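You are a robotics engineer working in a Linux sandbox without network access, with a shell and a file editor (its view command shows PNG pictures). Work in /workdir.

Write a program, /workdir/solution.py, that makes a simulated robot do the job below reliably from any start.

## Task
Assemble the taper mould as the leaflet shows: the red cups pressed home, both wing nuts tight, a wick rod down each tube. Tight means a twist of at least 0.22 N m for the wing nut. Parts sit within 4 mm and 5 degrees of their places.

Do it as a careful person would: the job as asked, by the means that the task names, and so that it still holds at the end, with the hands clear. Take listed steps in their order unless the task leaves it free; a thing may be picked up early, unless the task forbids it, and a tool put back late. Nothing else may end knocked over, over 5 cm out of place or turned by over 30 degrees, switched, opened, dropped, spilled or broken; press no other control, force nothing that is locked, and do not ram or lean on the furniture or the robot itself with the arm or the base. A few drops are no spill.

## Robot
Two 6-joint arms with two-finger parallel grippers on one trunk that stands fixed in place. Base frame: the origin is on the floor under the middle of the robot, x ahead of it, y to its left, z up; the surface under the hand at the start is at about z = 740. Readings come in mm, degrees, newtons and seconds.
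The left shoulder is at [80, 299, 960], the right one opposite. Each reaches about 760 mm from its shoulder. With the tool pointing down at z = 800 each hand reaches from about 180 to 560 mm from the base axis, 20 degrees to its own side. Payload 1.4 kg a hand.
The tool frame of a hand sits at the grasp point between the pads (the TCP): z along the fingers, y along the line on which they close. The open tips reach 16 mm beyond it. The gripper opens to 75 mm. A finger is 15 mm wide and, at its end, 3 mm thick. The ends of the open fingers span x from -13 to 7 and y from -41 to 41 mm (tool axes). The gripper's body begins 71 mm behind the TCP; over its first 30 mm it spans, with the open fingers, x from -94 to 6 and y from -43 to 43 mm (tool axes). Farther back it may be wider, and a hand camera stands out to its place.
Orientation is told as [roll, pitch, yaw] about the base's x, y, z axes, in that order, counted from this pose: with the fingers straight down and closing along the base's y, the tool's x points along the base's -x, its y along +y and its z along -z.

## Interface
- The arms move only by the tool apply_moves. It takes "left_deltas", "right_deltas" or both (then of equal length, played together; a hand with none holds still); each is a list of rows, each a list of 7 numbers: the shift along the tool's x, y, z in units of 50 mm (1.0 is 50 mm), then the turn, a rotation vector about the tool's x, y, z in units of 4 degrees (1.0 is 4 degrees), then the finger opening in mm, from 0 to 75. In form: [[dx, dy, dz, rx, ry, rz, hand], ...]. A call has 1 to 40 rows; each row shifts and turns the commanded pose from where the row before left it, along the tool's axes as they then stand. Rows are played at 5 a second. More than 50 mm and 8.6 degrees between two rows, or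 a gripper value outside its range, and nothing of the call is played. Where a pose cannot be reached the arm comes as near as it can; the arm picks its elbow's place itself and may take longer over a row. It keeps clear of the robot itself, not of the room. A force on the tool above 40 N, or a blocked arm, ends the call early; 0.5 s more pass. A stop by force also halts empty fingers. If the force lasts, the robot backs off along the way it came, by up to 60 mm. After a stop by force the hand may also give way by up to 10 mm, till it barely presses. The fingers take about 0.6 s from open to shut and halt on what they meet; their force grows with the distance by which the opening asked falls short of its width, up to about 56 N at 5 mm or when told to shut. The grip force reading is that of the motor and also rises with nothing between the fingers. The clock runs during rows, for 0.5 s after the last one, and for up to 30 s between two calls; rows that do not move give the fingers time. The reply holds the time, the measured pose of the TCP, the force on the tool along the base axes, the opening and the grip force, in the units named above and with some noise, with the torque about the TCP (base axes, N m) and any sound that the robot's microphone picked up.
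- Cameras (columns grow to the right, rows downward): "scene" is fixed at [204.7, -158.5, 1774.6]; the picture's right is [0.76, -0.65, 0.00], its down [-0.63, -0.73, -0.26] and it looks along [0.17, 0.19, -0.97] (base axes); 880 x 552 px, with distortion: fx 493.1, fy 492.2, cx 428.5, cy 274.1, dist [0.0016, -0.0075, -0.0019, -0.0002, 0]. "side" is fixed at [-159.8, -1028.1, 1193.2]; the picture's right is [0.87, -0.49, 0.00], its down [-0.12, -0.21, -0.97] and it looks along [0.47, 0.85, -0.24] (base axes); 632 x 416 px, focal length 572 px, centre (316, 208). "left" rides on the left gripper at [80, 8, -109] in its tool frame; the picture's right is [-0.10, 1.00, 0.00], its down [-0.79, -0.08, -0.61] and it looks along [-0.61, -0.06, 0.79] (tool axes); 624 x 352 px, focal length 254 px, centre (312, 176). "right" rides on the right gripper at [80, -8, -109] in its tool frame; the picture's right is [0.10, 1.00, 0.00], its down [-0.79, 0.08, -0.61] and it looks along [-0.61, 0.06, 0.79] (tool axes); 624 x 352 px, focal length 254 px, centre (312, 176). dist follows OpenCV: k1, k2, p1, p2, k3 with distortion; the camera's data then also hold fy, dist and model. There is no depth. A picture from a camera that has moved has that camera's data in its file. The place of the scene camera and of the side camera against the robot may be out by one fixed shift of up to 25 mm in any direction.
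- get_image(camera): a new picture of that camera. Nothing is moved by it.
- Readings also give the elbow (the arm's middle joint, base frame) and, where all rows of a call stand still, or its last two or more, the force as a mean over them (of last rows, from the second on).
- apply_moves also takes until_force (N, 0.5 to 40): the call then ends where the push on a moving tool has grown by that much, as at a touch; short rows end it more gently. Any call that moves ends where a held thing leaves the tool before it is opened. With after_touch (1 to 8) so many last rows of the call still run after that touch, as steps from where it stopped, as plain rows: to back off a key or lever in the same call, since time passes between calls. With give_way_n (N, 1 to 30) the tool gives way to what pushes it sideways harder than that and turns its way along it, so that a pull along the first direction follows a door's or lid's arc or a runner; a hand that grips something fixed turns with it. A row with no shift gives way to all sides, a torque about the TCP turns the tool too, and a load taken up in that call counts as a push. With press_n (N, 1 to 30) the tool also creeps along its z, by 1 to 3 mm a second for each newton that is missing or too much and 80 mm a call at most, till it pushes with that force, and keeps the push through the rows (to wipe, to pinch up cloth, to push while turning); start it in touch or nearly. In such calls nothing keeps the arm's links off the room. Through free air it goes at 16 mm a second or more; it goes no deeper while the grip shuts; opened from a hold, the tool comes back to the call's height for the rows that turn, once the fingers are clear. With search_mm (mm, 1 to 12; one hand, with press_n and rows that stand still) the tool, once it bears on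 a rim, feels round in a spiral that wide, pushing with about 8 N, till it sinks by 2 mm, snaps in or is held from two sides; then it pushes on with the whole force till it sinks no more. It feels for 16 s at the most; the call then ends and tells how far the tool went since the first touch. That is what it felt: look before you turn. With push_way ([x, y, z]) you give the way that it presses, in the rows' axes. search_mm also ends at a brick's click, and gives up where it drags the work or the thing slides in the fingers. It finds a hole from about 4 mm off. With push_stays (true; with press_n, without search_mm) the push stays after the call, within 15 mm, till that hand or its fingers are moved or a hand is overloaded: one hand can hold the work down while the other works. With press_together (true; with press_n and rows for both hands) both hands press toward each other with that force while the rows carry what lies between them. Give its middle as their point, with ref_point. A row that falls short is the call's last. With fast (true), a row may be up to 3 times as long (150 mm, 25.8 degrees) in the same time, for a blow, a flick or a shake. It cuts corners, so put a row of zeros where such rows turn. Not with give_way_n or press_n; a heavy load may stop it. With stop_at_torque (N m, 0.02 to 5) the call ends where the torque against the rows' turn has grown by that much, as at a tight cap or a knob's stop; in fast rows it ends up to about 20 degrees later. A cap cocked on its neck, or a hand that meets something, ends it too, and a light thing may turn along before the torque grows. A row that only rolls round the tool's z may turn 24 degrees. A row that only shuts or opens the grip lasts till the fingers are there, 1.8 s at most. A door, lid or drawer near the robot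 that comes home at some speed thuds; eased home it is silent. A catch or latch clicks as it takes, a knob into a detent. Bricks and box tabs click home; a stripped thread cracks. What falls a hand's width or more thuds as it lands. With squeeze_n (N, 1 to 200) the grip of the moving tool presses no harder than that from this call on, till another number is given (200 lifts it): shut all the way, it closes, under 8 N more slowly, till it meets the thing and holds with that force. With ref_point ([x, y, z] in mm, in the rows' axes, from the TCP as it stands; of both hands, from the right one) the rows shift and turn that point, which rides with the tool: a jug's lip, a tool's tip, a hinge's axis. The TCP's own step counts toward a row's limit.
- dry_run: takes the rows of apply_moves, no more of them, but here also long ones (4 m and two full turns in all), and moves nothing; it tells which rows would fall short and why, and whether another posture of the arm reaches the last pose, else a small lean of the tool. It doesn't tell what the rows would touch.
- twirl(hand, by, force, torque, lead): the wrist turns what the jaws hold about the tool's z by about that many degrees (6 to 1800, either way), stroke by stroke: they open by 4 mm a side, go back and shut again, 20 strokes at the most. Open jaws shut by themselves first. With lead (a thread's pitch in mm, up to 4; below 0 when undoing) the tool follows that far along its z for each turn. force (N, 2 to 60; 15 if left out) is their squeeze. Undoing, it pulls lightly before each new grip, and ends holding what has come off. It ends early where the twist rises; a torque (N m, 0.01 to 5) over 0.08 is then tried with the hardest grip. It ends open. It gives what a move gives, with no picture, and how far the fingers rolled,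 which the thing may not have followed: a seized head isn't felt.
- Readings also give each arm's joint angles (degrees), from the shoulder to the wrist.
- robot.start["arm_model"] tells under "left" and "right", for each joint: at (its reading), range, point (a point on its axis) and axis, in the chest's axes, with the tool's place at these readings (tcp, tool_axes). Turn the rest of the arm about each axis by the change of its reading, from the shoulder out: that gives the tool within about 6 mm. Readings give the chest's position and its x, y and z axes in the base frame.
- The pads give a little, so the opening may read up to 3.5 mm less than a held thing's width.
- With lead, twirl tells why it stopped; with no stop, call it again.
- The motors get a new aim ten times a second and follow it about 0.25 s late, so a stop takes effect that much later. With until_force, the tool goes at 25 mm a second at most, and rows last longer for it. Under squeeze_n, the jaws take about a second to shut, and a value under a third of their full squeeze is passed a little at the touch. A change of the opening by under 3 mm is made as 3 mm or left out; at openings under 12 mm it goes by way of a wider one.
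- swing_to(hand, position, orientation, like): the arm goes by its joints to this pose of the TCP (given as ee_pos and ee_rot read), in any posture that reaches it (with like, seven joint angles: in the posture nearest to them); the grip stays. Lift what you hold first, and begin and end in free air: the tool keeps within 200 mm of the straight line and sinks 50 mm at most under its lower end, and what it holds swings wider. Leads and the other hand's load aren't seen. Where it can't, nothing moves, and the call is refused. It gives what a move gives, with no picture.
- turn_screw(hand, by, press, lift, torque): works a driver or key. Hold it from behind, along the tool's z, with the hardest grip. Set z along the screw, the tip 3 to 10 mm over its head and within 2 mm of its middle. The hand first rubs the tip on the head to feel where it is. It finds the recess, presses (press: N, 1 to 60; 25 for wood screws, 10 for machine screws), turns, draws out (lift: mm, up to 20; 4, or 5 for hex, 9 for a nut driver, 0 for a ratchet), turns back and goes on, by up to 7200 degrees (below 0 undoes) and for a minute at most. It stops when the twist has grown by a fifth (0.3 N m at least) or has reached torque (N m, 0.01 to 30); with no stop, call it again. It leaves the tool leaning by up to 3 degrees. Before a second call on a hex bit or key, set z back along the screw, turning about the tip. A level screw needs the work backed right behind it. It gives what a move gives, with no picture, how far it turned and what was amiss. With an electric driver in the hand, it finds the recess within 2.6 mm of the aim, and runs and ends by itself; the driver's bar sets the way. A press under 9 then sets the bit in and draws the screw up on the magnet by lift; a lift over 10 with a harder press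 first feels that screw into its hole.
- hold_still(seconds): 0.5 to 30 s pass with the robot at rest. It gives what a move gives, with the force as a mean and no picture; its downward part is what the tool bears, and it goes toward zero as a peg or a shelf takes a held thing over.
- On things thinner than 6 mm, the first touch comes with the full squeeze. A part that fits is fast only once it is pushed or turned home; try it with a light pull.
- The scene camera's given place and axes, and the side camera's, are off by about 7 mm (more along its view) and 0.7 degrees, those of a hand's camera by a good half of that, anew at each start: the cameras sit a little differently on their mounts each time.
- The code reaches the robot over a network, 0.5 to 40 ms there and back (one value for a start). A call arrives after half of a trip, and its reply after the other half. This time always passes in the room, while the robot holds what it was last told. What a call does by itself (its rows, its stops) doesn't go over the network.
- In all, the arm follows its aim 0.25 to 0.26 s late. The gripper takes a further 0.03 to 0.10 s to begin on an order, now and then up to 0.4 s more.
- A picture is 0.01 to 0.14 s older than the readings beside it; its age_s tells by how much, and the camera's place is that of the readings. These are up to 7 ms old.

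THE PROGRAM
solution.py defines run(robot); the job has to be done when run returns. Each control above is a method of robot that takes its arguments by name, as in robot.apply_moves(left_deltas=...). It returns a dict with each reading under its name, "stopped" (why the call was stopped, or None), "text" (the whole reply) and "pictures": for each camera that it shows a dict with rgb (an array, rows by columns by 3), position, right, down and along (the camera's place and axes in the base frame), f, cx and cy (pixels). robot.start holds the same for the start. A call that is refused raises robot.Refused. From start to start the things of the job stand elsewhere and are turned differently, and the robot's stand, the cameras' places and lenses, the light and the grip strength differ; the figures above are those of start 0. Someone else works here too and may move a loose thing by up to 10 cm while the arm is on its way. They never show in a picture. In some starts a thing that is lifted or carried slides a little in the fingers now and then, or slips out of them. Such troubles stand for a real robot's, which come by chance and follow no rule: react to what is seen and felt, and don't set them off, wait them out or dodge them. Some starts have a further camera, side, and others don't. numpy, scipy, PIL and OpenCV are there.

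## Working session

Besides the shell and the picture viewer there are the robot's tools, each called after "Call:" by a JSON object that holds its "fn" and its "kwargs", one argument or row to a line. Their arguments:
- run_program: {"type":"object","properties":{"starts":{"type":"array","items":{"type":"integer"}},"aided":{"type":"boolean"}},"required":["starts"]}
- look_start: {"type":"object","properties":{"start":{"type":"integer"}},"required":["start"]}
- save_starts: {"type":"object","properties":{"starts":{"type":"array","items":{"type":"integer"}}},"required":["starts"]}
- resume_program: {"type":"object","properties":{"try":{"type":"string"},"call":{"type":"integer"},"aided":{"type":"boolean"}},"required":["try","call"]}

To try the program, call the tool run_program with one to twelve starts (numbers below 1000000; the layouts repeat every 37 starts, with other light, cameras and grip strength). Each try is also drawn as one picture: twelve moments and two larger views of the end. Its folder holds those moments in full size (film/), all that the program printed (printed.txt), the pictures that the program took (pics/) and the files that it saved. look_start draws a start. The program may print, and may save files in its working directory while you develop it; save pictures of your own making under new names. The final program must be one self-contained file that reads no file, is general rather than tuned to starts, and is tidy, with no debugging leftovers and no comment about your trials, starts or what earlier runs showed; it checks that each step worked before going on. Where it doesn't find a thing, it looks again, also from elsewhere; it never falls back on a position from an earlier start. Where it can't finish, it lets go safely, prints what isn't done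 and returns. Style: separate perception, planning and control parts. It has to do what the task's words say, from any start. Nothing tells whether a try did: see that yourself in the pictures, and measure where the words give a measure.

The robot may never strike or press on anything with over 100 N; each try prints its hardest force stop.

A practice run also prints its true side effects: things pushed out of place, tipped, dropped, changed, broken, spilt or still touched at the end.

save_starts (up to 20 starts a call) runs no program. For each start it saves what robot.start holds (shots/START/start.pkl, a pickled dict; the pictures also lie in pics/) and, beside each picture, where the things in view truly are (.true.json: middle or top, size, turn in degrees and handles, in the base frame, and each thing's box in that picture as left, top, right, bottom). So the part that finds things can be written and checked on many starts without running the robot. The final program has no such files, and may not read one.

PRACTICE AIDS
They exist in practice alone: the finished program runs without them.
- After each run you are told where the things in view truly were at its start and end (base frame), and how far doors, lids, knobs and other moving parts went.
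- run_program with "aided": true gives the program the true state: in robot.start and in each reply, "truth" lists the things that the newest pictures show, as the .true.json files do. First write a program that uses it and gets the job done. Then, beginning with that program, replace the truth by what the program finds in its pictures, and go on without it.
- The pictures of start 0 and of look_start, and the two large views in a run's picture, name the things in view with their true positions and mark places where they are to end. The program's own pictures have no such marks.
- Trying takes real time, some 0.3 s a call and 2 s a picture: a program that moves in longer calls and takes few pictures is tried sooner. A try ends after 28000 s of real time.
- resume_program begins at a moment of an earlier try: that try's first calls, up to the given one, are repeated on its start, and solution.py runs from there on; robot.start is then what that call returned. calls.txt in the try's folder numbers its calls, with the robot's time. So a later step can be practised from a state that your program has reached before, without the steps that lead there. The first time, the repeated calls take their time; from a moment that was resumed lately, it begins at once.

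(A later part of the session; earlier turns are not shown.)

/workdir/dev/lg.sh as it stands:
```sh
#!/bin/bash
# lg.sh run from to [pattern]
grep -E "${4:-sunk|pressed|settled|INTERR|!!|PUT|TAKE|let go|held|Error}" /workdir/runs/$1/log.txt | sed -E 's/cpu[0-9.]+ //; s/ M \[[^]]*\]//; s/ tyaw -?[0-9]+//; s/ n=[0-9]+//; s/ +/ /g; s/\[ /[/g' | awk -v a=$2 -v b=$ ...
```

```bash
cd /workdir/dev; W=200 ./lg.sh 030_start128 251 326 '.' | grep -v checkpoint | cut -c1-190
```

```text
 251 512 PUT 2 cost 0.8 [0. 26. 826.] slant 30
 253 518 look68 l 137/174 s1 m[0.1 -0.4 -0.3] hf 74/114 s1 d[-0.6 0.2 0.5 -0.1 -0.5 0. ] held tube [-0. 26.1 877.2] tilt 0 err [-0. 0.1 -0.8] ttilt 0
 258 528 settled [-0.6 0.4 0.2] tcp [-1.2 30.5 869.9] sl 31 F [1.4 -0.3 -0.4] w 22.9 g 22
 259 528 look69 l 144/184 s10 m[-0.9 -0.2 -0.5] hf 54/113 s1 d[-0.5 0.1 0.5 -0. -1. 0. ] held tube [-0.7 26.9 844. ] tilt 1 err [1.3 1.9 0. ] ttilt 1
 263 537 settled [-1.5 1. -0.3] tcp [-2. 30.7 869.4] sl 30 F [-0.7 0.9 -2. ] w 22.9 g 22
 264 537 look70 l 146/185 s1 m[-0.3 -0.2 -0.1] hf 55/114 s1 d[-0.4 0.1 0.4 0. -1.3 -0. ] held tube [-1.4 27.2 843.7] tilt 0 err [0.6 1.2 -0.3] ttilt 0
 265 541 sunk [2.7 -2.8 6.9] tcp [1.4 27.4 863.6] sl 31 F [-0.8 1.2 -0.5] w 22.9 g 22
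 266 549 stirred 2.0 10.9 tcp [-3.3 30.8 862.6] sl 30 F [-1.5 1.7 -1.6] w 22.9 g 21
 267 552 sunk [-1.4 3.2 6. ] tcp [-1.8 32.7 862.8] sl 30 F [-1.4 0.7 0.9] w 22.9 g 21
 268 560 stirred 3.0 10.7 tcp [-3.2 31.2 862.4] sl 30 F [-2.9 1.2 -0.8] w 22.9 g 22
 269 562 sunk [-1.8 2.8 5.9] tcp [-2. 32.4 862.6] sl 30 F [-1.6 1.8 -0.3] w 22.9 g 22
 270 565 pushed 7.5 tcp [-1.9 32.2 862.1] sl 30 F [-1.8 1.3 1. ] w 22.9 g 21
 271 573 stirred 4.5 10.4 tcp [-3.4 30.4 862.2] sl 30 F [-2.3 2. -0.2] w 22.9 g 21
 272 576 sunk [-3.7 0.5 5.4] tcp [-3.9 30.2 862.1] sl 30 F [-2.4 1.3 -0.7] w 22.9 g 22
 273 578 pushed 11.25 tcp [-1.8 31.4 862.2] sl 30 F [0.4 -0.4 -0.3] w 22.9 g 21
 274 587 stirred 6.0 10.5 tcp [-2. 32. 862.2] sl 30 F [-2.1 1.7 -0.9] w 22.9 g 21
 275 589 sunk [-2.2 1.9 5.5] tcp [-2.6 31.8 862.2] sl 30 F [-2.5 1.5 -1.4] w 22.9 g 22
 276 592 pushed 15.0 tcp [-2.9 29.8 861.8] sl 30 F [-1. 1.5 -0.2] w 22.9 g 22
 276 592 INTERR Trying again: the tube doesn't go in.
 278 595 !! heard: pop
 278 595 PUT 2 cost 0.8 [0. 26. 826.] slant 30
 280 597 look71 l 138/177 s3 m[0.3 0. -0.4] hf 42/63 s1 d[0.5 0.1 1. -0.3 -0.6 0.2] held tube [0.5 23.5 882. ] tilt 0 err [-0.5 1.5 0. ] ttilt 6
 285 608 settled [0.2 0.4 1.7] tcp [-0.9 30.2 871.4] sl 30 F [2.6 -0.6 1.8] w 22.9 g 21
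 286 608 look72 l 142/181 s1 m[-0.1 -0.1 -0.3] hf 32/63 s0 d[-0.1 -0.1 0.3 0.3 -0.7 -0.2] held tube [-0. 26.7 845.6] tilt 0 err [-0. 2.7 -0.4] ttilt 5
 287 612 sunk [0. 1.3 12.4] tcp [-0.9 31.3 869.1] sl 31 F [-0.3 0.1 1.7] w 22.9 g 21
 288 620 stirred 2.0 9.3 tcp [-4.2 35.6 861.1] sl 29 F [-3.4 2.1 -0.1] w 22.9 g 21
 289 622 sunk [-0.7 1.5 3. ] tcp [-1.2 31.5 859.7] sl 31 F [-2. 0.9 -0.3] w 22.9 g 21
 290 626 sunk [-0.1 1.4 10.8] tcp [-0.7 31.8 859.5] sl 31 F [-2.2 2.2 2.5] w 22.9 g 22
 291 634 stirred 2.0 7.9 tcp [-1. 31.8 859.6] sl 31 F [-2.4 2.8 0.4] w 22.9 g 21
 292 637 sunk [-0.5 0.3 11.2] tcp [-0.9 30.8 859.9] sl 31 F [0.7 -0.8 3.6] w 22.9 g 21
 293 645 stirred 3.0 8.2 tcp [-1.1 30.8 860. ] sl 30 F [0.6 0.4 2.2] w 22.9 g 21
 294 648 sunk [0.2 0.8 10.9] tcp [-0.4 31.3 859.6] sl 31 F [0. 0. 5.] w 22.9 g 21
 295 651 pushed 7.5 tcp [-0.2 32.9 858.8] sl 31 F [-3.3 2.1 1.8] w 22.9 g 20
 296 659 stirred 4.5 8.4 tcp [-0.7 30.1 860. ] sl 31 F [0. 0.3 2.2] w 22.9 g 21
 297 662 sunk [-0.6 -0.5 11.2] tcp [-1.1 30.5 859.8] sl 31 F [-0.3 1.2 1.5] w 22.9 g 21
 298 665 pushed 11.25 tcp [-0.9 30.2 859.6] sl 31 F [-3.3 2.5 2.8] w 22.9 g 20
 299 673 stirred 6.0 8.8 tcp [-1.8 29. 860.5] sl 31 F [2.2 -0.7 4.2] w 22.9 g 21
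 300 677 sunk [-1.7 -2.8 11.5] tcp [-2.2 28.2 860.1] sl 31 F [1.2 -0.2 2. ] w 22.9 g 21
 301 679 pushed 15.0 tcp [-1.2 31.1 858.9] sl 31 F [0.5 2.4 5.6] w 22.9 g 22
 301 679 INTERR Trying again: the tube doesn't go in.
 303 683 PUT Nonew cost 9.2 [-120. 60. 794.] slant 30
 305 688 look73 l 134/153 s3 m[0.3 -0. 0.2] hf 36/63 s1 d[-0.4 0.2 0.2 0.5 -1.1 -0.3] held tube [-118.1 61.1 823.3] tilt 0 err [-1.1 1.1 0.3] ttilt 6
 306 690 settled [-1.5 -2.5 0.9] tcp [-124. 60.1 830.6] sl 30 F [1. 0.1 0.1] w 22.9 g 20
 307 693 sunk [0.6 -0.1 3.4] tcp [-121.9 62.4 820.6] sl 30 F [-0.6 0.3 2.5] w 22.9 g 20
 308 694 let go tube [-119.2 60. 794.9] tilt 0 err [-4.2 5. 0.9] ttilt 1 tcp [-121.9 62.7 820.2] sl 30 F [-0.5 -0.1 -0.3] w 33.9 g 0
 310 702 TAKE right cup [0. 26. 782.] tilt 0 err [0. 0. -5.] ttilt 32 cost 6.1 slant 30 open 48
 312 707 look74 r 122/173 s12 m[0.4 -0.6 0.1]
 312 707 confirm cup yaw -45 ev 0.92 0.76 0.24 cup [0. 26. 782.] tilt 0 err [0. 0. -5.] ttilt 32
 312 707 revised cup [0. 26. 782.] tilt 0 err [0. 0. -5.] ttilt 32
 314 712 settled [-0.3 -0.5 1. ] tcp [-3.3 20.5 816.2] sl 30 F [0.2 0.4 0.2] w 47.8 g 0
 315 715 sunk [1.4 1.2 1.8] tcp [-1.6 22.2 800. ] sl 30 F [-0.8 0.6 0. ] w 47.8 g 0
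 316 717 took tcp [-2.7 23.3 800.2] sl 30 F [-0.4 -0.2 -1.2] w 31.6 g 9
 318 720 pushed 22 tcp [-0.4 22.5 800.1] sl 30 F [1.4 2.1 0.5] w 31.0 g 42
 319 723 pushed 28 tcp [0.4 22.4 799.7] sl 31 F [-1.5 0.6 -0.3] w 31.0 g 41
 320 726 pushed 33 tcp [-0.7 21.3 798.9] sl 30 F [-2.2 0. 0.8] w 31.0 g 41
 321 727 !! stopped in row 7 (right hand): the arm was blocked; the commanded pose is now the measured one
 321 727 pushed 38 tcp [-1.2 23.9 798.2] sl 31 F [0.8 0.1 3.5] w 30.7 g 40
 321 727 pressed tcp [-1.2 23.9 798.2] sl 31 F [0.8 0.1 3.5] w 30.7 g 40
 323 735 sunk [-2.6 6.1 1.1] tcp [1.1 24.1 800.3] sl 11 F [-0.4 0.9 7.8] w 30.7 g 41
 323 735 holds back True tcp [1.1 24.1 800.3] sl 11 F [-0.4 0.9 7.8] w 30.7 g 41
 324 736 let go cup [0.2 27.4 782.1] tilt 21 err [0.2 0.4 -5.9] ttilt 41 tcp [0.7 19.8 795.2] sl 12 F [-1. 1.7 5.1] w 41.8 g 0
 326 738 look75 r 104/152 s8 m[0. -0.6 0.1]
 326 738 confirm cup yaw -45 ev 0.93 0.74 0.12 cup [0. 26. 782.] tilt 0 err [-1. 5. -5.] ttilt 59
 326 738 planned 0.4
 326 738 TAKE right tube [-119.2 60. 794. ] tilt 0 err [-5.2 5. 0. ] ttilt 0 cost 0.4 slant 15 open 40
```

```bash
cd /workdir/dev; W=170 ./lg.sh 030_start123 0 2000 'INTERR|!!|PUT|TAKE|LOSE|SEARCH|RIDD|let go|FAILED' | head -60; echo ------; W=170 ./lg.sh 030_start134 150 2000 'INTERR|!!|PUT|TAKE|LOSE|SEARCH|RIDD|let go|FAILED' | head -60
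```

```text
 27 62 LOSE rod [124.7 -317.4 800.7] tilt 128 err [8.7 3.6 -9.3] ttilt 1
 35 77 TAKE right cup [-103. 39.4 767.7] tilt 0 err [-0. 0.4 -0.3] ttilt 0 cost 0.3 slant 0 open 48
 45 96 PUT 1 cost 0.8 [0. -26. 782.] slant 0
 61 125 !! heard: snap
 62 126 let go cup [1.4 -25.2 780.9] tilt 1 err [1.4 0.8 -1.1] ttilt 0 tcp [-0.7 -25.1 796.6] sl 0 F [1.9 0.9 0.9] w 41.7 g 0
 64 128 TAKE right cup [-134. 156.6 767.7] tilt 0 err [-0. -0.4 -0.3] ttilt 0 cost 0.7 slant 0 open 48
 75 148 PUT 0 cost 1.6 [0. -78. 782.] slant 0
 88 174 !! heard: snap
 89 175 let go cup [-0.8 -79.9 781.3] tilt 0 err [-0.8 -1.9 -0.7] ttilt 0 tcp [-3.2 -80. 795.2] sl 1 F [0. -0.6 0.6] w 42.0 g 0
 92 182 TAKE left cup [23.5 373.6 768. ] tilt 0 err [0.5 0.6 -0. ] ttilt 0 cost 2.5 slant 30 open 48
 102 200 PUT 2 cost 1.4 [0. 26. 782.] slant 30
 122 246 !! stopped in row 7 (left hand): the arm was blocked; the commanded pose is now the measured one heard: snap
 123 247 let go cup [-0.9 26.9 782.5] tilt 1 err [-0.9 0.9 0.5] ttilt 0 tcp [-4.3 29.6 801.3] sl 30 F [-0.8 0.2 0. ] w 42.6 g 0
 125 248 TAKE left cup [154.9 364.7 767.8] tilt 0 err [-0.1 -0.3 -0.2] ttilt 0 cost 5.6 slant 45 open 48
 131 256 LOOK FAILED
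 136 259 LOOK FAILED
 145 273 LOOK FAILED
 146 274 PUT 3 cost 3.9 [0. 78. 782.] slant 45
 156 299 let go cup [-0.6 77.4 783.3] tilt 1 err [-0.6 -0.6 0.3] ttilt 0 tcp [-8.6 75.4 798.6] sl 45 F [-0.3 0.7 0.6] w 41.7 g 0
 159 308 TAKE right cup [0. 78. 782.] tilt 0 err [0. 0. -1.] ttilt 0 cost 1.0 slant 0 open 48
 171 337 !! stopped in row 9 (right hand): the arm was blocked (hand on something outside); the commanded pose is now the measured one
 172 341 !! stopped in row 17 (right hand): the arm was blocked (hand on something outside); the commanded pose is now the measured one
 172 341 INTERR Trying again: stopped in row 17 (right hand): the arm was blocked (hand on something outside); the commanded pose is now the measured one.
 173 343 !! stopped in row 5 (right hand): the arm was blocked; the commanded pose is now the measured one
 174 344 !! stopped in row 7 (right hand): the arm was blocked; the commanded pose is now the measured one
 174 344 PUT Nonew cost 9.1 [-120. 135. 768.] slant 2
 180 353 LOOK FAILED
 183 359 let go cup [-120.1 135.8 767.7] tilt 0 err [-0.1 1.8 -0.3] ttilt 0 tcp [-120.2 135.2 778.6] sl 2 F [0.6 0.8 1.6] w 42.0 g 0
 184 360 TAKE right cup [-120.1 135.8 768. ] tilt 0 err [-0.1 1.8 0. ] ttilt 0 cost 1.1 slant 0 open 48
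 194 376 PUT 3 cost 0.8 [0. 78. 782.] slant 0
 195 379 !! stopped in row 9 (right hand): the held thing left the tool; the commanded pose is now the measured one
 195 379 INTERR Trying again: stopped in row 9 (right hand): the held thing left the tool; the commanded pose is now the measured one.
 196 381 LOSE cup [-89. 122.4 842.2] tilt 0
 197 382 SEARCH cup
 200 389 LOSE tube [49. -5.5 794. ] tilt 0
 200 389 TAKE right cup [-106.7 127.2 768. ] tilt 0 err [0.3 0.2 0. ] ttilt 0 cost 1.1 slant 0 open 48
 211 410 PUT 3 cost 0.7 [0. 78. 782.] slant 0
 223 434 LOSE tube [56.5 104. 794. ] tilt 0
 230 449 !! stopped in row 9 (right hand): the arm was blocked; the commanded pose is now the measured one heard: snap
 231 450 let go cup [-4.9 77.9 767.7] tilt 1 err [-4.9 -0.1 -14.3] ttilt 0 tcp [-2.7 79.4 790. ] sl 0 F [-3.4 -2.1 1.8] w 42.0 g 0
 233 451 TAKE right tube [-144.8 230.2 793.7] tilt 0 err [0.2 0.2 -0.3] ttilt 0 cost 0.5 slant 7 open 40
 245 473 PUT 2 cost 0.0 [0. 26. 826.] slant 8
 270 553 INTERR Trying again: the tube doesn't go in.
 272 556 PUT 2 cost 0.0 [0. 26. 826.] slant 6
 297 634 INTERR Trying again: the tube doesn't go in.
 299 638 PUT Nonew cost 8.1 [-120. 135. 794.] slant 6
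 306 650 let go tube [-118.7 136.2 796. ] tilt 0 err [1.3 1.2 2. ] ttilt 0 tcp [-120. 135.1 827.3] sl 7 F [1.1 -0.5 0. ] w 34.7 g 0
 307 651 TAKE right tube [-118.7 136.2 794. ] tilt 0 err [1.3 1.2 0. ] ttilt 0 cost 0.1 slant 0 open 40
 318 669 PUT 0 cost 0.0 [0. -78. 826.] slant 0
 335 700 let go tube [1.3 -76.6 822.9] tilt 1 err [1.3 1.4 -3.1] ttilt 0 tcp [-2.5 -78.8 857.4] sl 1 F [-1. -0.5 -0.2] w 34.7 g 0
 338 707 TAKE left tube [-59.6 329.1 793.6] tilt 0 err [0.4 0.1 -0.4] ttilt 0 cost 1.3 slant 30 open 40
 349 726 PUT 3 cost 0.8 [0. 78. 826.] slant 31
 363 761 let go tube [1. 78.8 825.1] tilt 1 err [1. 1.8 -0.9] ttilt 0 tcp [0.2 81. 851.9] sl 31 F [-0.8 1. -0.6] w 33.6 g 0
 368 776 TAKE right tube [36.8 202.5 794.2] tilt 0 err [-0.2 0.5 0.2] ttilt 0 cost 1.7 slant 30 open 40
 379 797 PUT 2 cost 0.7 [0. 26. 826.] slant 30
 399 868 INTERR Trying again: the tube doesn't go in.
 401 872 PUT 2 cost 0.7 [0. 26. 826.] slant 30
 421 936 let go tube [-1.9 23.7 827. ] tilt 1 err [-1.9 -2.3 1. ] ttilt 1 tcp [-6.3 21.3 853.9] sl 29 F [-0.3 -0.2 1.3] w 33.9 g 0
 426 951 TAKE left tube [165.8 204.2 794. ] tilt 0 err [-0.2 -0.8 -0. ] ttilt 0 cost 3.4 slant 45 open 40
 437 972 PUT 1 cost 2.8 [0. -26. 826.] slant 45
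------
 151 309 TAKE right cup [-89.6 207.1 768.1] tilt 0 err [0.4 0.1 0.1] ttilt 0 cost 3.4 slant 30 open 48
 162 331 PUT 1 cost 1.5 [0. -26. 782.] slant 30
 181 374 !! heard: snap
 182 375 let go cup [0. -25.1 782.1] tilt 0 err [0. 0.9 0.1] ttilt 0 tcp [-3.8 -28.6 802.4] sl 31 F [-0.1 -0.2 -0.7] w 41.7 g 0
 185 386 TAKE left tube [-44.7 263.1 793.7] tilt 0 err [0.3 0.1 -0.3] ttilt 0 cost 0.8 slant 22 open 40
 194 401 PUT 3 cost 0.4 [0. 78. 826.] slant 23
 211 434 let go tube [0.9 78.1 825.7] tilt 0 err [0.9 0.1 -0.3] ttilt 0 tcp [-1.4 79.3 851.7] sl 23 F [1.4 0. 0.6] w 33.8 g 0
 214 442 TAKE right tube [-140.8 205.1 793.8] tilt 0 err [0.2 0.1 -0.2] ttilt 0 cost 0.8 slant 22 open 40
 216 449 LOSE tube [-225.1 406.3 752. ] tilt 90
 225 464 PUT 2 cost 0.4 [0. 26. 826.] slant 23
 242 496 let go tube [0.3 26.9 828. ] tilt 0 err [0.3 0.9 2. ] ttilt 0 tcp [-1.1 24.3 857.5] sl 23 F [-0.8 -0.7 -1.1] w 33.8 g 0
 245 506 TAKE left tube [157.9 228.2 793.6] tilt 0 err [-0.1 0.2 -0.4] ttilt 0 cost 2.8 slant 45 open 40
 256 526 PUT 0 cost 1.7 [0. -78. 826.] slant 45
 275 567 let go tube [-0.2 -78.1 826. ] tilt 0 err [-0.2 -0.1 0. ] ttilt 0 tcp [-2.9 -75.7 850.5] sl 45 F [0. 0.3 -0.6] w 33.8 g 0
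 281 591 TAKE left tube [-192. 334.5 751.8] tilt 90 err [-0. -0.5 -0.2] ttilt 90 cost 13.4 slant 0 open 40
 292 612 !! stopped in row 5 (left hand): the held thing left the tool; the commanded pose is now the measured one
 292 612 INTERR Trying again: stopped in row 5 (left hand): the held thing left the tool; the commanded pose is now the measured one.
 293 614 LOSE tube [-190.6 334.4 782.6] tilt 90 err [-1.6 0.4 25.6] ttilt 100
 294 616 SEARCH tube
 297 620 TAKE left tube [-188.9 330.6 765. ] tilt 90 err [0.1 -3.4 8. ] ttilt 100 cost 16.8 slant 0 open 40
 306 638 PUT Nonew cost 14.2 [-90. 210. 765.] slant 0
 311 650 let go tube [-89.2 206.9 766.4] tilt 90 err [-0.2 0.9 1.4] ttilt 90 tcp [-89.3 183.4 774.2] sl 0 F [0.1 -0.2 0.1] w 33.7 g 0
 312 652 TAKE left tube [-89.2 206.9 765. ] tilt 90 err [-0.2 0.9 -0. ] ttilt 90 cost 6.0 slant 40 open 40
 322 669 PUT Nonew cost 9.9 [-120. 75. 794.] slant 53
 327 682 let go tube [-118.9 75.2 793.5] tilt 0 err [-0.9 -0.8 -0.5] ttilt 180 tcp [-126.3 82.8 827.7] sl 53 F [0.2 0.5 -0.2] w 34.2 g 0
 329 689 TAKE right tube [-118.9 75.2 794. ] tilt 0 err [-0.9 -0.8 0. ] ttilt 180 cost 0.5 slant 15 open 40
 340 709 PUT 1 cost 0.2 [0. -26. 826.] slant 15
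 354 743 let go tube [0.1 -26.2 826.4] tilt 0 err [0.1 -0.2 0.4] ttilt 180 tcp [-2.5 -26.4 855. ] sl 16 F [-1.3 -0.3 0.4] w 34.2 g 0
 356 744 TAKE right plate [126.7 0.2 770.7] tilt 0 err [-0.3 0.2 -0.3] ttilt 0 cost 19.6 slant 27 open 30
 367 765 PUT Nonew cost 14.0 [-120. 75. 763.6] slant 11
 372 777 let go plate [-120.4 74.2 763.2] tilt 18 err [3.6 -1.8 6.2] ttilt 0 tcp [-136. 48. 775.6] sl 11 F [0.2 0.8 0.1] w 24.0 g 0
 373 778 TAKE right plate [-120.4 74.2 757. ] tilt 0 err [3.6 -1.8 0. ] ttilt 0 cost 4.6 slant 8 open 60
 384 796 PUT 0 cost 2.4 [0. 0. 849.] slant 8
 390 813 !! stopped in row 3 (right hand): the held thing left the tool; the commanded pose is now the measured one
 390 813 INTERR Trying again: stopped in row 3 (right hand): the held thing left the tool; the commanded pose is now the measured one.
 391 814 LOSE plate [-0.8 -0.6 877. ] tilt 0 err [-0.8 -0.6 28. ] ttilt 0
 403 848 TAKE right plate [77.6 -129.5 781. ] tilt 0 cost 16.4 slant 14 open 61
 413 869 LOSE plate [77.6 -129.5 781. ] tilt 0
 413 869 INTERR Trying again: the fingers shut to 0.0 mm on the guide plate.
 418 884 LOSE nut [2.7 -233.9 760.4] tilt 95 err [-0.3 1.1 0.4] ttilt 119
 425 912 SEARCH guide plate
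 427 917 TAKE left plate [20.8 31.4 781. ] tilt 0 cost 19.1 slant 0 open 60
 432 930 INTERR Trying again: something is in the hand's way.
 450 974 TAKE left plate [20.8 31.4 781. ] tilt 0 cost 19.1 slant 0 open 60
 455 983 INTERR Trying again: something is in the hand's way.
 467 1023 TAKE left plate [20.8 31.4 781. ] tilt 0 cost 19.1 slant 0 open 60
 472 1033 INTERR Trying again: something is in the hand's way.
 483 1062 LOSE nut [2.3 -235.1 760.4] tilt 95 err [-0.7 -0.1 0.4] ttilt 119
 485 1065 SEARCH wing nut
 487 1071 TAKE left plate [20.8 31.4 781. ] tilt 0 cost 19.6 slant 8 open 60
 492 1085 INTERR Trying again: something is in the hand's way.
 504 1124 TAKE left plate [20.8 31.4 781. ] tilt 0 cost 19.1 slant 0 open 60
 509 1134 INTERR Trying again: something is in the hand's way.
 521 1175 TAKE left plate [20.8 31.4 781. ] tilt 0 cost 19.1 slant 0 open 60
 526 1185 INTERR Trying again: something is in the hand's way.
 530 1198 LOSE plate [20.8 31.4 781. ] tilt 0
 530 1198 LOSE nut [3.8 -234.2 759.6] tilt 113 err [0.8 0.8 -0.4] ttilt 119
 537 1222 SEARCH wing nut
 541 1234 TAKE right plate [1.8 -172.1 802. ] tilt 0 cost 2.0 slant 15 open 60
 552 1255 PUT 0 cost 1.1 [0. 0. 849.] slant 15
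```

```bash
cd /workdir; ls; ls dev dev/src runs | head -150; wc -l dev/src/*; cat dev/src/p_job.py
```

```text
dev
pics
runs
shots
solution.py
start0
tmp
dev:
__pycache__
build.py
ck.txt
cv.py
d.py
data.py
e1.py
e2.py
e3.py
e4.py
e5.py
ed.py
ex.py
ex2.py
full.py
harness.py
hv.py
kin0.py
lg.sh
lose.py
mould.py
pl.py
plot.py
pm.py
r1.py
r2.py
r3.py
rc.py
rect.py
src
src_025
src_026
src_028
t1.py
t10.py
t11.py
t12.py
t13.py
t14.py
t15.py
t16.py
t17.py
t2.py
t20.py
t21.py
t22.py
t23.py
t24.py
t25.py
t26.py
t27.py
t28.py
t29.py
t3.py
t30.py
t31.py
t32.py
t33.py
t34.py
t35.py
t36.py
t37.py
t4.py
t40.py
t41.py
t42.py
t43.py
t44.py
t45.py
t46.py
t47.py
t48.py
t49.py
t5.py
t50.py
t51.py
t52.py
t53.py
t54.py
t55.py
t56.py
t57.py
t58.py
t59.py
t6.py
t60.py
t61.py
t7.py
t8.py
t9.py
undefined.py
vis0.py
viz.py
vw.py

dev/src:
a_geometry.py
b_shapes.py
c_kinematics.py
d_edges.py
e_board.py
f_parts.py
g_workspace.py
h_clearance.py
i_plans.py
m_arm.py
n_hand.py
o_nuts.py
p_job.py

runs:
003_start0
004_start0
004_start1
004_start2
004_start3
005_start0
006_start0
007_start1
008_start10
009_start10
010_start10
010_start21
010_start25
011_start10
011_start21
012_start10
012_start21
012_start47
013_start10
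013_start21
013_start25
014_start21
015_start10
015_start21
015_start25
016_start10
017_start10
018_start10
019_start10
020_start10
021_start10
022_start111
022_start112
022_start113
022_start117
022_start122
022_start127
022_start132
   127 dev/src/a_geometry.py
   191 dev/src/b_shapes.py
   173 dev/src/c_kinematics.py
   240 dev/src/d_edges.py
   106 dev/src/e_board.py
   405 dev/src/f_parts.py
   207 dev/src/g_workspace.py
   111 dev/src/h_clearance.py
   476 dev/src/i_plans.py
   224 dev/src/m_arm.py
   287 dev/src/n_hand.py
    71 dev/src/o_nuts.py
   217 dev/src/p_job.py
  2835 total
# ======================================================================================================
# The job
# ======================================================================================================

# Where each hand looks first, for the left one: the TCP's place, then the tool's tilt and roll in degrees.
SURVEY = (((-60, 260, 960), 0, 0), ((-20, 300, 960), 0, -90), ((-20, 300, 950), 5, 80), ((-40, 60, 950), 10, 0),
          ((-20, 60, 940), 15, -60), ((-60, 0, 930), 25, 50), ((-40, 150, 920), 0, 10))
SEARCH_POINTS = np.stack(grid([-160, 0, 150, 280], [-450, -225, 0, 225, 450], [MAT_TOP]), 1)
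CLOSE_LOOKS = [175, 220, 290]
PARDONED = {CUP: 1, TUBE: 1, PLATE: 0, NUT: 1, ROD: 3}  # how often a grip may fail before a new one is preferred


class Job:
    def __init__(self, robot, board):
        self.robot, self.board, self.random = robot, board, np.random.default_rng(0)
        self.workspace = Workspace(self.board, self.random)
        arms = {side: Arm(robot, side, self.board, self.random) for side in SIDES}
        self.planner = Planner(self.workspace, {side: arm.model for side, arm in arms.items()})
        self.hands = {side: Hand(arm, self.workspace, self.planner) for side, arm in arms.items()}
        self.unsurveyed = list(SIDES)

    def hand(self, side):
        """The hand of a side, with the other one out of its way."""
        for other in self.hands.values():
            if other.arm.side != side:
                other.park()
        return self.hands[side]

    def overview(self):
        for hand in self.hands.values():
            hand.park()
        view = View(self.robot.get_image(camera="scene")["pictures"]["scene"], invert(self.board))
        for hand in self.hands.values():
            arm = hand.arm
            view.hide(link_pieces(arm.model.shoulder(), chain(arm.joints)[0]), 4)
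            view.hide([carry(arm.tool, piece) for piece in hand_pieces(arm.width) + camera_pieces(arm.model.seat())], 4)
        view.camera = fit_camera([view], board_edges, view.camera, spread(20, 1.5), (10, 6, 3, 3)).frame
        if self.workspace.prepare(view, "scene"):
            self.workspace.take_in(view)

    def survey(self, side):
        hand, mirror = self.hand(side), SIDES[side]
        model = hand.arm.model
        for place, tilt, roll in SURVEY:
            place = np.array(place) * (1, mirror, 1)
            x, y, _ = place - pos(model.shoulder())
            rotation = about(EZ, np.arctan2(y, x)) @ about(EY, -tilt * DEG) @ about(EZ, mirror * roll * DEG)
            hand.travel(raised(model.solve(pose(rotation @ FINGERS_DOWN, place))[0], np.array(0.0)), WIDE_OPEN)
            hand.observe()

    def inspect(self, point, poorness, distances, but=None):
        """Looks at a point from the best side that a hand can get to, and gives the view."""
        side, joints = self.planner.viewpoint(point, poorness, self.workspace.screens(but), distances)
        if side is None:
            return None
        hand = self.hand(side)
        hand.travel(joints, WIDE_OPEN)
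        return hand.observe()

    def examine(self, part):
        """Takes a close look at a part from some other side."""
        way = unit(EZ + 0.7 * heading(self.random.uniform(0, 2 * np.pi)))
        return self.inspect(part.middle, lambda ways: 6 * (1 - ways @ way), CLOSE_LOOKS, part)

    def search(self, kind):
        """Looks for the missing parts of a kind: from high above, where one was last, then all over the table."""
        workspace = self.workspace
        last, workspace.sought = workspace.lost.pop(kind, MAT_TOP * EZ) * (1, 1, 0) + MAT_TOP * EZ, kind
        self.overview()
        for point in [last, *SEARCH_POINTS[np.argsort(norm(SEARCH_POINTS - last))]]:
            workspace.clearest(kind)
            if not workspace.missing(kind):
                break
            way = unit(EZ + 0.3 * heading(self.random.uniform(0, 2 * np.pi)))
            self.inspect(point, lambda ways: 12 * (1 - ways @ way), [270, 330])
        workspace.lost.pop(kind, None)
        workspace.sought = None

    def fetch(self, kind):
        """Takes the part of a kind that is easiest to go on with; a rod that has fallen comes first."""
        for other in KINDS:
            due = other in self.workspace.lost or (other is kind and not self.workspace.loose(kind))
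            if due and self.workspace.missing(other):
                self.search(other)
        if not self.workspace.free_places(kind) or self.workspace.slack():
            return
        parts = self.workspace.clearest(kind)
        if not parts:
            raise Interrupted(f"a {kind.name} is nowhere to be seen")
        fallen = [part for part in parts if kind is ROD and not stands(part, ROD)]
        taking = self.planner.plan_taking(fallen) if fallen else Taking()
        if not np.isfinite(taking.cost) and len(fallen) < len(parts):
            taking = self.planner.plan_taking([part for part in parts if part not in fallen])
        if not np.isfinite(taking.cost):
            self.examine(parts[self.random.integers(len(parts))])
            raise Interrupted(f"no way to take a {kind.name}")
        part = taking.part
        if kind is CUP and part.assurance < 0.5 and part.tilt > 20 * DEG:
            self.inspect(part.middle, lambda ways: 12 * (1 - abs(ways @ axis_of(part.frame))), CLOSE_LOOKS, part)
        else:
            self.hand(taking.side).take(taking)

    def put(self, hand):
        """Puts a held part into its place, or down for a new grip if it has to be or if this grip fails."""
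        side, part = hand.arm.side, hand.part
        handicap = 4 * REGRIP_COST * max(hand.failures - PARDONED[part.kind], 0)
        putting = self.planner.plan_putting(side, part, hand.grip, handicap) if hand.failures < HOPELESS else Putting()
        if not np.isfinite(putting.cost):
            hand.put_down(self.planner.plan_riddance(side, part, hand.grip))
        elif putting.place is None:
            hand.put_down(putting)
        else:
            hand.insert(putting)

    def press(self, cup):
        taking = self.planner.plan_pressing(self.workspace.mounted(TUBE).get(cup.place, cup))
        if not np.isfinite(taking.cost):
            raise Interrupted("no way to press the cup")
        self.hand(taking.side).press(taking, cup)

    def tighten(self, nut):
        turning = self.planner.plan_turning(nut)
        if not np.isfinite(turning.cost):
            raise Interrupted("no way to turn the nut")
        NutTurner(self.hand(turning.side), nut, turning).run()

    def take_out(self, part):
        """Takes a rod that only waits in a tube, or a part that sits awry."""
        part.fast = False
        taking = self.planner.plan_taking([part])
        if not np.isfinite(taking.cost):
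            raise Interrupted(f"no way to take the {part.kind.name} out")
        self.hand(taking.side).take(taking)

    def step(self, kind):
        """Does the next thing for a kind of part."""
        holders, slack = [hand for hand in self.hands.values() if hand.part], self.workspace.slack()
        unchecked = [part for part in self.workspace.mounted(kind).values() if not part.checked]
        awry = [part for part in unchecked if part.doubts > 1]
        if self.unsurveyed:
            self.survey(self.unsurveyed[0])
            del self.unsurveyed[0]
        elif holders:
            self.put(holders[0])
        elif awry:
            self.take_out(awry[0])
        elif unchecked:
            self.workspace.confirm(unchecked[0], self.examine(unchecked[0]))
        elif slack:
            {CUP: self.press, NUT: self.tighten, ROD: self.take_out}[slack[0].kind](slack[0])
        else:
            self.fetch(kind)

    def left(self, kind):
        """How many parts of a kind are still to do."""
        return kind.count - sum(part.checked and not part.slack for part in self.workspace.mounted(kind).values())

    def recover(self, kind):
        """Gets clear after a mishap. One with the guide plate may have upset the tubes."""
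        for hand in self.hands.values():
            if not hand.parked:
                hand.recover()
        for tube in self.workspace.mounted(TUBE).values():
            tube.checked &= kind is not PLATE

    def work(self):
        """Mounts the parts in the leaflet's order, till all are in or one kind has taken too many tries."""
        steps, mishaps = Counter(), Counter()
        while kind := next(filter(self.left, ORDER), None):
            if steps[kind] > 40 + 20 * kind.count or mishaps[kind] > 20 + 6 * kind.count:
                return
            steps[kind] += 1
            try:
                self.step(kind)
            except Interrupted as mishap:
                print(f"Trying again: {mishap}.")
                mishaps[kind] += 1
                self.recover(kind)

    def begin(self):
        for hand in self.hands.values():
            hand.arm.anchor()
        self.overview()

    def end(self):
        """Leaves the hands empty and clear of the work."""
        for hand in sorted(self.hands.values(), key=lambda hand: hand.part is None):
            for _ in range(3):
                try:
                    if hand.part:
                        hand.put_down(self.planner.plan_riddance(hand.arm.side, hand.part, hand.grip))
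                    hand.park()
                except Interrupted:
                    hand.recover()


def look_for_board(robot):
    for camera in ("scene", "scene", "left", "right"):
        board = find_board(robot.get_image(camera=camera)["pictures"][camera])
        if board is not None:
            return board
    return None


def run(robot):
    board = look_for_board(robot)
    if board is None:
        print("Nothing is done: the board with the mould is nowhere to be seen.")
        return
    job = Job(robot, board)
    try:
        job.begin()
        job.work()
    finally:
        job.end()
    undone = [f"{job.left(kind)} x {kind.name}" for kind in ORDER if job.left(kind)]
    print("Not done: " + ", ".join(undone) if undone else "The mould is assembled.")
```

```bash
cd /workdir; cat dev/src/b_shapes.py
```

```text
# ======================================================================================================
# Shapes: the board, the parts and the hand, as convex pieces given by their vertices
# ======================================================================================================


def cylinder(radius, low, high, centre=(0, 0), sides=32):
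    ring = radius * heading(np.arange(sides) * 2 * np.pi / sides) + (*centre, 0)
    return np.r_[ring + low * EZ, ring + high * EZ]


def slab(outline, thickness):
    """A flat piece with this outline in x and z."""
    return np.array([(x, y, z) for x, z in outline for y in (-thickness / 2, thickness / 2)], float)


def mirrored(outline):
    return [(-x, z) for x, z in outline]


def faces(piece):
    """The planes round a piece; a point's height over them is negative inside."""
    return np.unique(ConvexHull(piece).equations.round(4), axis=0)


def skin(pieces, step):
    """Points that lie about a step apart just under the surface."""
    points = []
    for piece in pieces:
        low, high, planes = piece.min(0), piece.max(0), faces(piece)
        counts = np.ceil((high - low) / step)
        inner = np.stack(grid(*(a + (np.arange(n) + 0.5) * (b - a) / n for a, b, n in zip(low, high, counts))), 1)
        height = (inner @ planes[:, :3].T + planes[:, 3]).max(1)
        points.append(inner[(height <= 0) & (height > -step)])
    return np.concatenate(points)


def wireframe(pieces, step):
    """Points along the edges of the pieces, at most a step apart."""
    points = []
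    for piece in pieces:
        hull = ConvexHull(piece)
        for face, (triangle, neighbours) in enumerate(zip(hull.simplices, hull.neighbors)):
            for corner, other in enumerate(neighbours):
                if other > face and norm(hull.equations[face] - hull.equations[other]) > 1e-6:
                    a, b = piece[np.delete(triangle, corner)]
                    points.append(np.linspace(a, b, int(norm(b - a) / step) + 2))
    return np.unique(np.concatenate(points).round(2), axis=0)


def bounds(pieces, margin=0.0):
    return np.array([(piece.min(0) - margin, piece.max(0) + margin) for piece in pieces]).reshape(-1, 2, 3)


TABLE_TOP, MAT_TOP, BASE_TOP, BLOCK_TOP, POST_TOP, STUD_TOP = 740.0, 753.0, 767.0, 777.0, 845.0, 871.0
THREAD_START, THREAD_END, THREAD_PITCH = 866.0, 858.3, 1.25  # heights of a nut's hub
SOCKETS, STUDS, RACK_HOLES = (-78.0, -26.0, 26.0, 78.0), (-132.0, 132.0), (-96.0, -26.0, 44.0, 116.0)
BOARD = corners((-150, -380, TABLE_TOP), (170, 380, MAT_TOP))
MAT = corners((-145, -375, TABLE_TOP), (165, 375, MAT_TOP - 0.8))
BASE = corners((-39.6, -149.6, MAT_TOP), (39.6, 149.6, BASE_TOP - 0.8))
BLOCK = corners((-28, -110, BASE_TOP), (28, 110, BLOCK_TOP))
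RACK = corners((-114.7, -333, MAT_TOP), (129.7, -307, 798))
RESTS = [corners((94, y - 5, MAT_TOP), (160, y + 5, 767)) for y in (-102, 102)]
PEGS = [(x, 320, 8.5, 772) for x in (-95, -25, 45, 115)] + [(x, -225, 3, 762) for x in (-39, 59)]
POSTS = [cylinder(radius, BASE_TOP, top, (0, y), 12) for y in STUDS for radius, top in ((8, POST_TOP), (4, STUD_TOP))]

# Colour contrasts: weights of log R, G, B whose sum is lower on the thing than round it.
GREEN, OFF_GREEN, RED, BLUE = (2, -2, 0), (-1, 2, -1), (-1, 1, 0), (1, 0, -1)
BRASS, WOOD, DARK, BRIGHT = (-0.5, -0.5, 1), (-2, 2, 0), (0.4, 0.4, 0.4), (0, 0, -0.8)
LIT_WOOD, HOLE_IN_WOOD, MIRROR = (-0.8, 0, 0), (0.8, 0, 0), (0, 0, -1.2)


@dataclass(eq=False)
class Kind:
    """A kind of part. Its z is the axis that points up in the finished mould."""

    name: str
    count: int
    colour: tuple
    pieces: list
    rests: list  # the directions of the part that can point up when it lies on something level
    round: bool = False  # alike at any turn about z; the others are alike after half a turn
    grain: float = 3.0  # the size of the smallest features that tell its pose
    coloured: float = 0.94  # the share of its width that shows its colour; a tube's sides mirror the table
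    stout: int = None  # how many of its pieces, from the first on, are more than a wire

    def __post_init__(self):
        self.vertices = np.concatenate(self.pieces)
        shown = [piece * (self.coloured, self.coloured, 1) for piece in self.pieces[:self.stout]]
        self.skin = skin(shown, 0.7 * self.grain).astype(np.float32)
        self.wires = wireframe(self.pieces, 6).astype(np.float32)
        self.body = wireframe(self.pieces[:self.stout], 6)
        self.middle = self.skin.mean(0)
        self.radius = norm(self.body - self.middle).max()


@dataclass(eq=False)
class Part:
    kind: Kind
    frame: np.ndarray
    views: list = field(default_factory=list)  # the latest pictures that show it where it is
    place: int = None  # the number of its place, once it is in the mould
    sharp: bool = False  # whether its pose has been fitted to these views
    assurance: float = 0.0  # how sure it is which end of a cup is the open one, up to 1
    clarity: float = 1.0  # the share of its outline that the views show where it was fitted
    fast: bool = False  # whether a cup has been pressed home, a nut tightened, or a rod put in for good
    checked: bool = False  # whether it has been seen in its place since it was last handled
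    doubts: int = 0  # how many looks in a row have shown it there, but not as it should sit

    @property
    def slack(self):
        return self.place is not None and self.kind in (CUP, NUT, ROD) and not self.fast

    @property
    def doubtful(self):
        """A patch of the table's wood may pass for a nut by its colour, but not by its outline."""
        return self.kind is NUT and self.place is None and self.clarity < 0.45

    @property
    def middle(self):
        return carry(self.frame, self.kind.middle)

    @property
    def pieces(self):
        return [carry(self.frame, piece) for piece in self.kind.pieces]

    @property
    def tilt(self):
        return angle_between(axis_of(self.frame), EZ)

    def overlap(self, other):
        """The share of this part that lies inside another."""
        points = carry(invert(other.frame) @ self.frame, self.kind.skin)
        heights = [(points @ planes[:, :3].T + planes[:, 3]).max(1) for planes in map(faces, other.kind.pieces)]
        return (np.min(heights, 0) < 1).mean()


WING = [(7.9, -2.9), (14.9, 0.2), (18.95, 8.1), (17, 15.4), (11.7, 14.2), (7.3, 6.2)]
HUB = np.r_[cylinder(8.4, -5.3, 0, sides=20)[:20], cylinder(7.2, 0, 6.3, sides=20)[20:]]
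FLAG, FLAG_TAB = [(14.9, -7), (14.9, 4.6), (9, 10.65)], [(10.6, -7), (4.9, -14.3)]
PLATE_OUTLINE = [(i * x, j * y) for x, y in ((150, 17), (145, 22)) for i in (-1, 1) for j in (-1, 1)]

CUP = Kind("cup", 4, RED, [cylinder(16, -15, 15)], [EZ, EX], round=True)
TUBE = Kind("tube", 4, BRIGHT, [cylinder(12, -41, 41)], [EZ, EX], round=True, coloured=0.65)
PLATE = Kind("guide plate", 1, BRIGHT, [np.array([(x, y, z) for x, y in PLATE_OUTLINE for z in (-4.0, 4.0)])], [EZ],
             grain=8.0, coloured=1.0)
NUT = Kind("wing nut", 2, BRASS, [HUB, slab(WING, 3.1), slab(mirrored(WING), 3.1)],
           unit([EZ, (0, 0.875, -0.485), (0.27, 0.96, -0.09), (-0.27, 0.96, -0.09)]), grain=2.0, coloured=1.0)
ROD = Kind("wick rod", 4, BLUE, [slab(FLAG + mirrored(FLAG), 5.5), slab(FLAG_TAB + mirrored(FLAG_TAB), 5),
                                 cylinder(1.5, -103.3, -14, sides=8)], unit([EY, (1, 0, 0.14)]), grain=2.0, stout=2)
KINDS = (PLATE, CUP, ROD, NUT, TUBE)
ORDER = (CUP, TUBE, PLATE, NUT, ROD)  # as on the leaflet
PLACES = {
    CUP: [pose(position=(0, y, BASE_TOP + 15)) for y in SOCKETS],
    TUBE: [pose(position=(0, y, 826.0)) for y in SOCKETS],
    PLATE: [pose(about(EZ, np.pi / 2), (0, 0, POST_TOP + 4))],
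    NUT: [pose(position=(0, y, THREAD_START)) for y in STUDS],
    ROD: [pose(position=(0, y, 874.0)) for y in SOCKETS],
}

# A finger by its levels from the tip on: z, the x of its back, its thickness. Its front is flat.
FINGER_LEVELS = ((16, -3, 2.5), (12.5, -7.5, 3), (-12, -30, 7.5), (-50, -64, 25), (-71, -88, 25))
FINGER_FRONT = 6.0
FINGER_PAD = np.array([(x, 0, z) for z, back, _ in FINGER_LEVELS[:3] for x in (back, FINGER_FRONT)])
FINGER_OUTLINE = np.array([(6.18, 21.56, -46), (6.09, 7.54, -12.35), (5.8, 2.94, 14.57), (5.3, 0.35, 16.48),
                           (-7.43, -0.46, 12.56), (-44.06, 1.66, -28)])
HAND_BODY = [corners((-94, -43, -90), (6, 43, -68)), cylinder(32, -196, -90, (-44, 0), 10)]
WIDE_OPEN = 75.0


def finger_pieces(opening):
    return [np.array([(x, side * (opening / 2 + y), z) for z, back, thickness in levels
                      for x in (back, FINGER_FRONT) for y in (0, thickness)])
            for side in (1, -1) for levels in (FINGER_LEVELS[:3], FINGER_LEVELS[2:])]


def hand_pieces(opening):
    return finger_pieces(opening) + HAND_BODY


def camera_pieces(seat):
    housing = carry(seat, corners((-14, -14, -26), (14, 14, 1)))
    return [housing, np.r_[corners((-20, -7, -124), (-18, 7, -108)), carry(seat, corners((-7, 0, -26), (7, 8, -12)))]]


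PLATFORM = corners((-250, -420, 810), (160, 420, 893))


def link_pieces(shoulder, points):
    """Rough boxes round the arm's links, from the points of its joints."""
    cube, joints = corners((-38, -38, -38), (38, 38, 38)), carry(shoulder, points)
    return [np.r_[cube + a, cube + b] for a, b in zip(joints[1:4], joints[2:5])] + [1.6 * cube + joints[4]]
```

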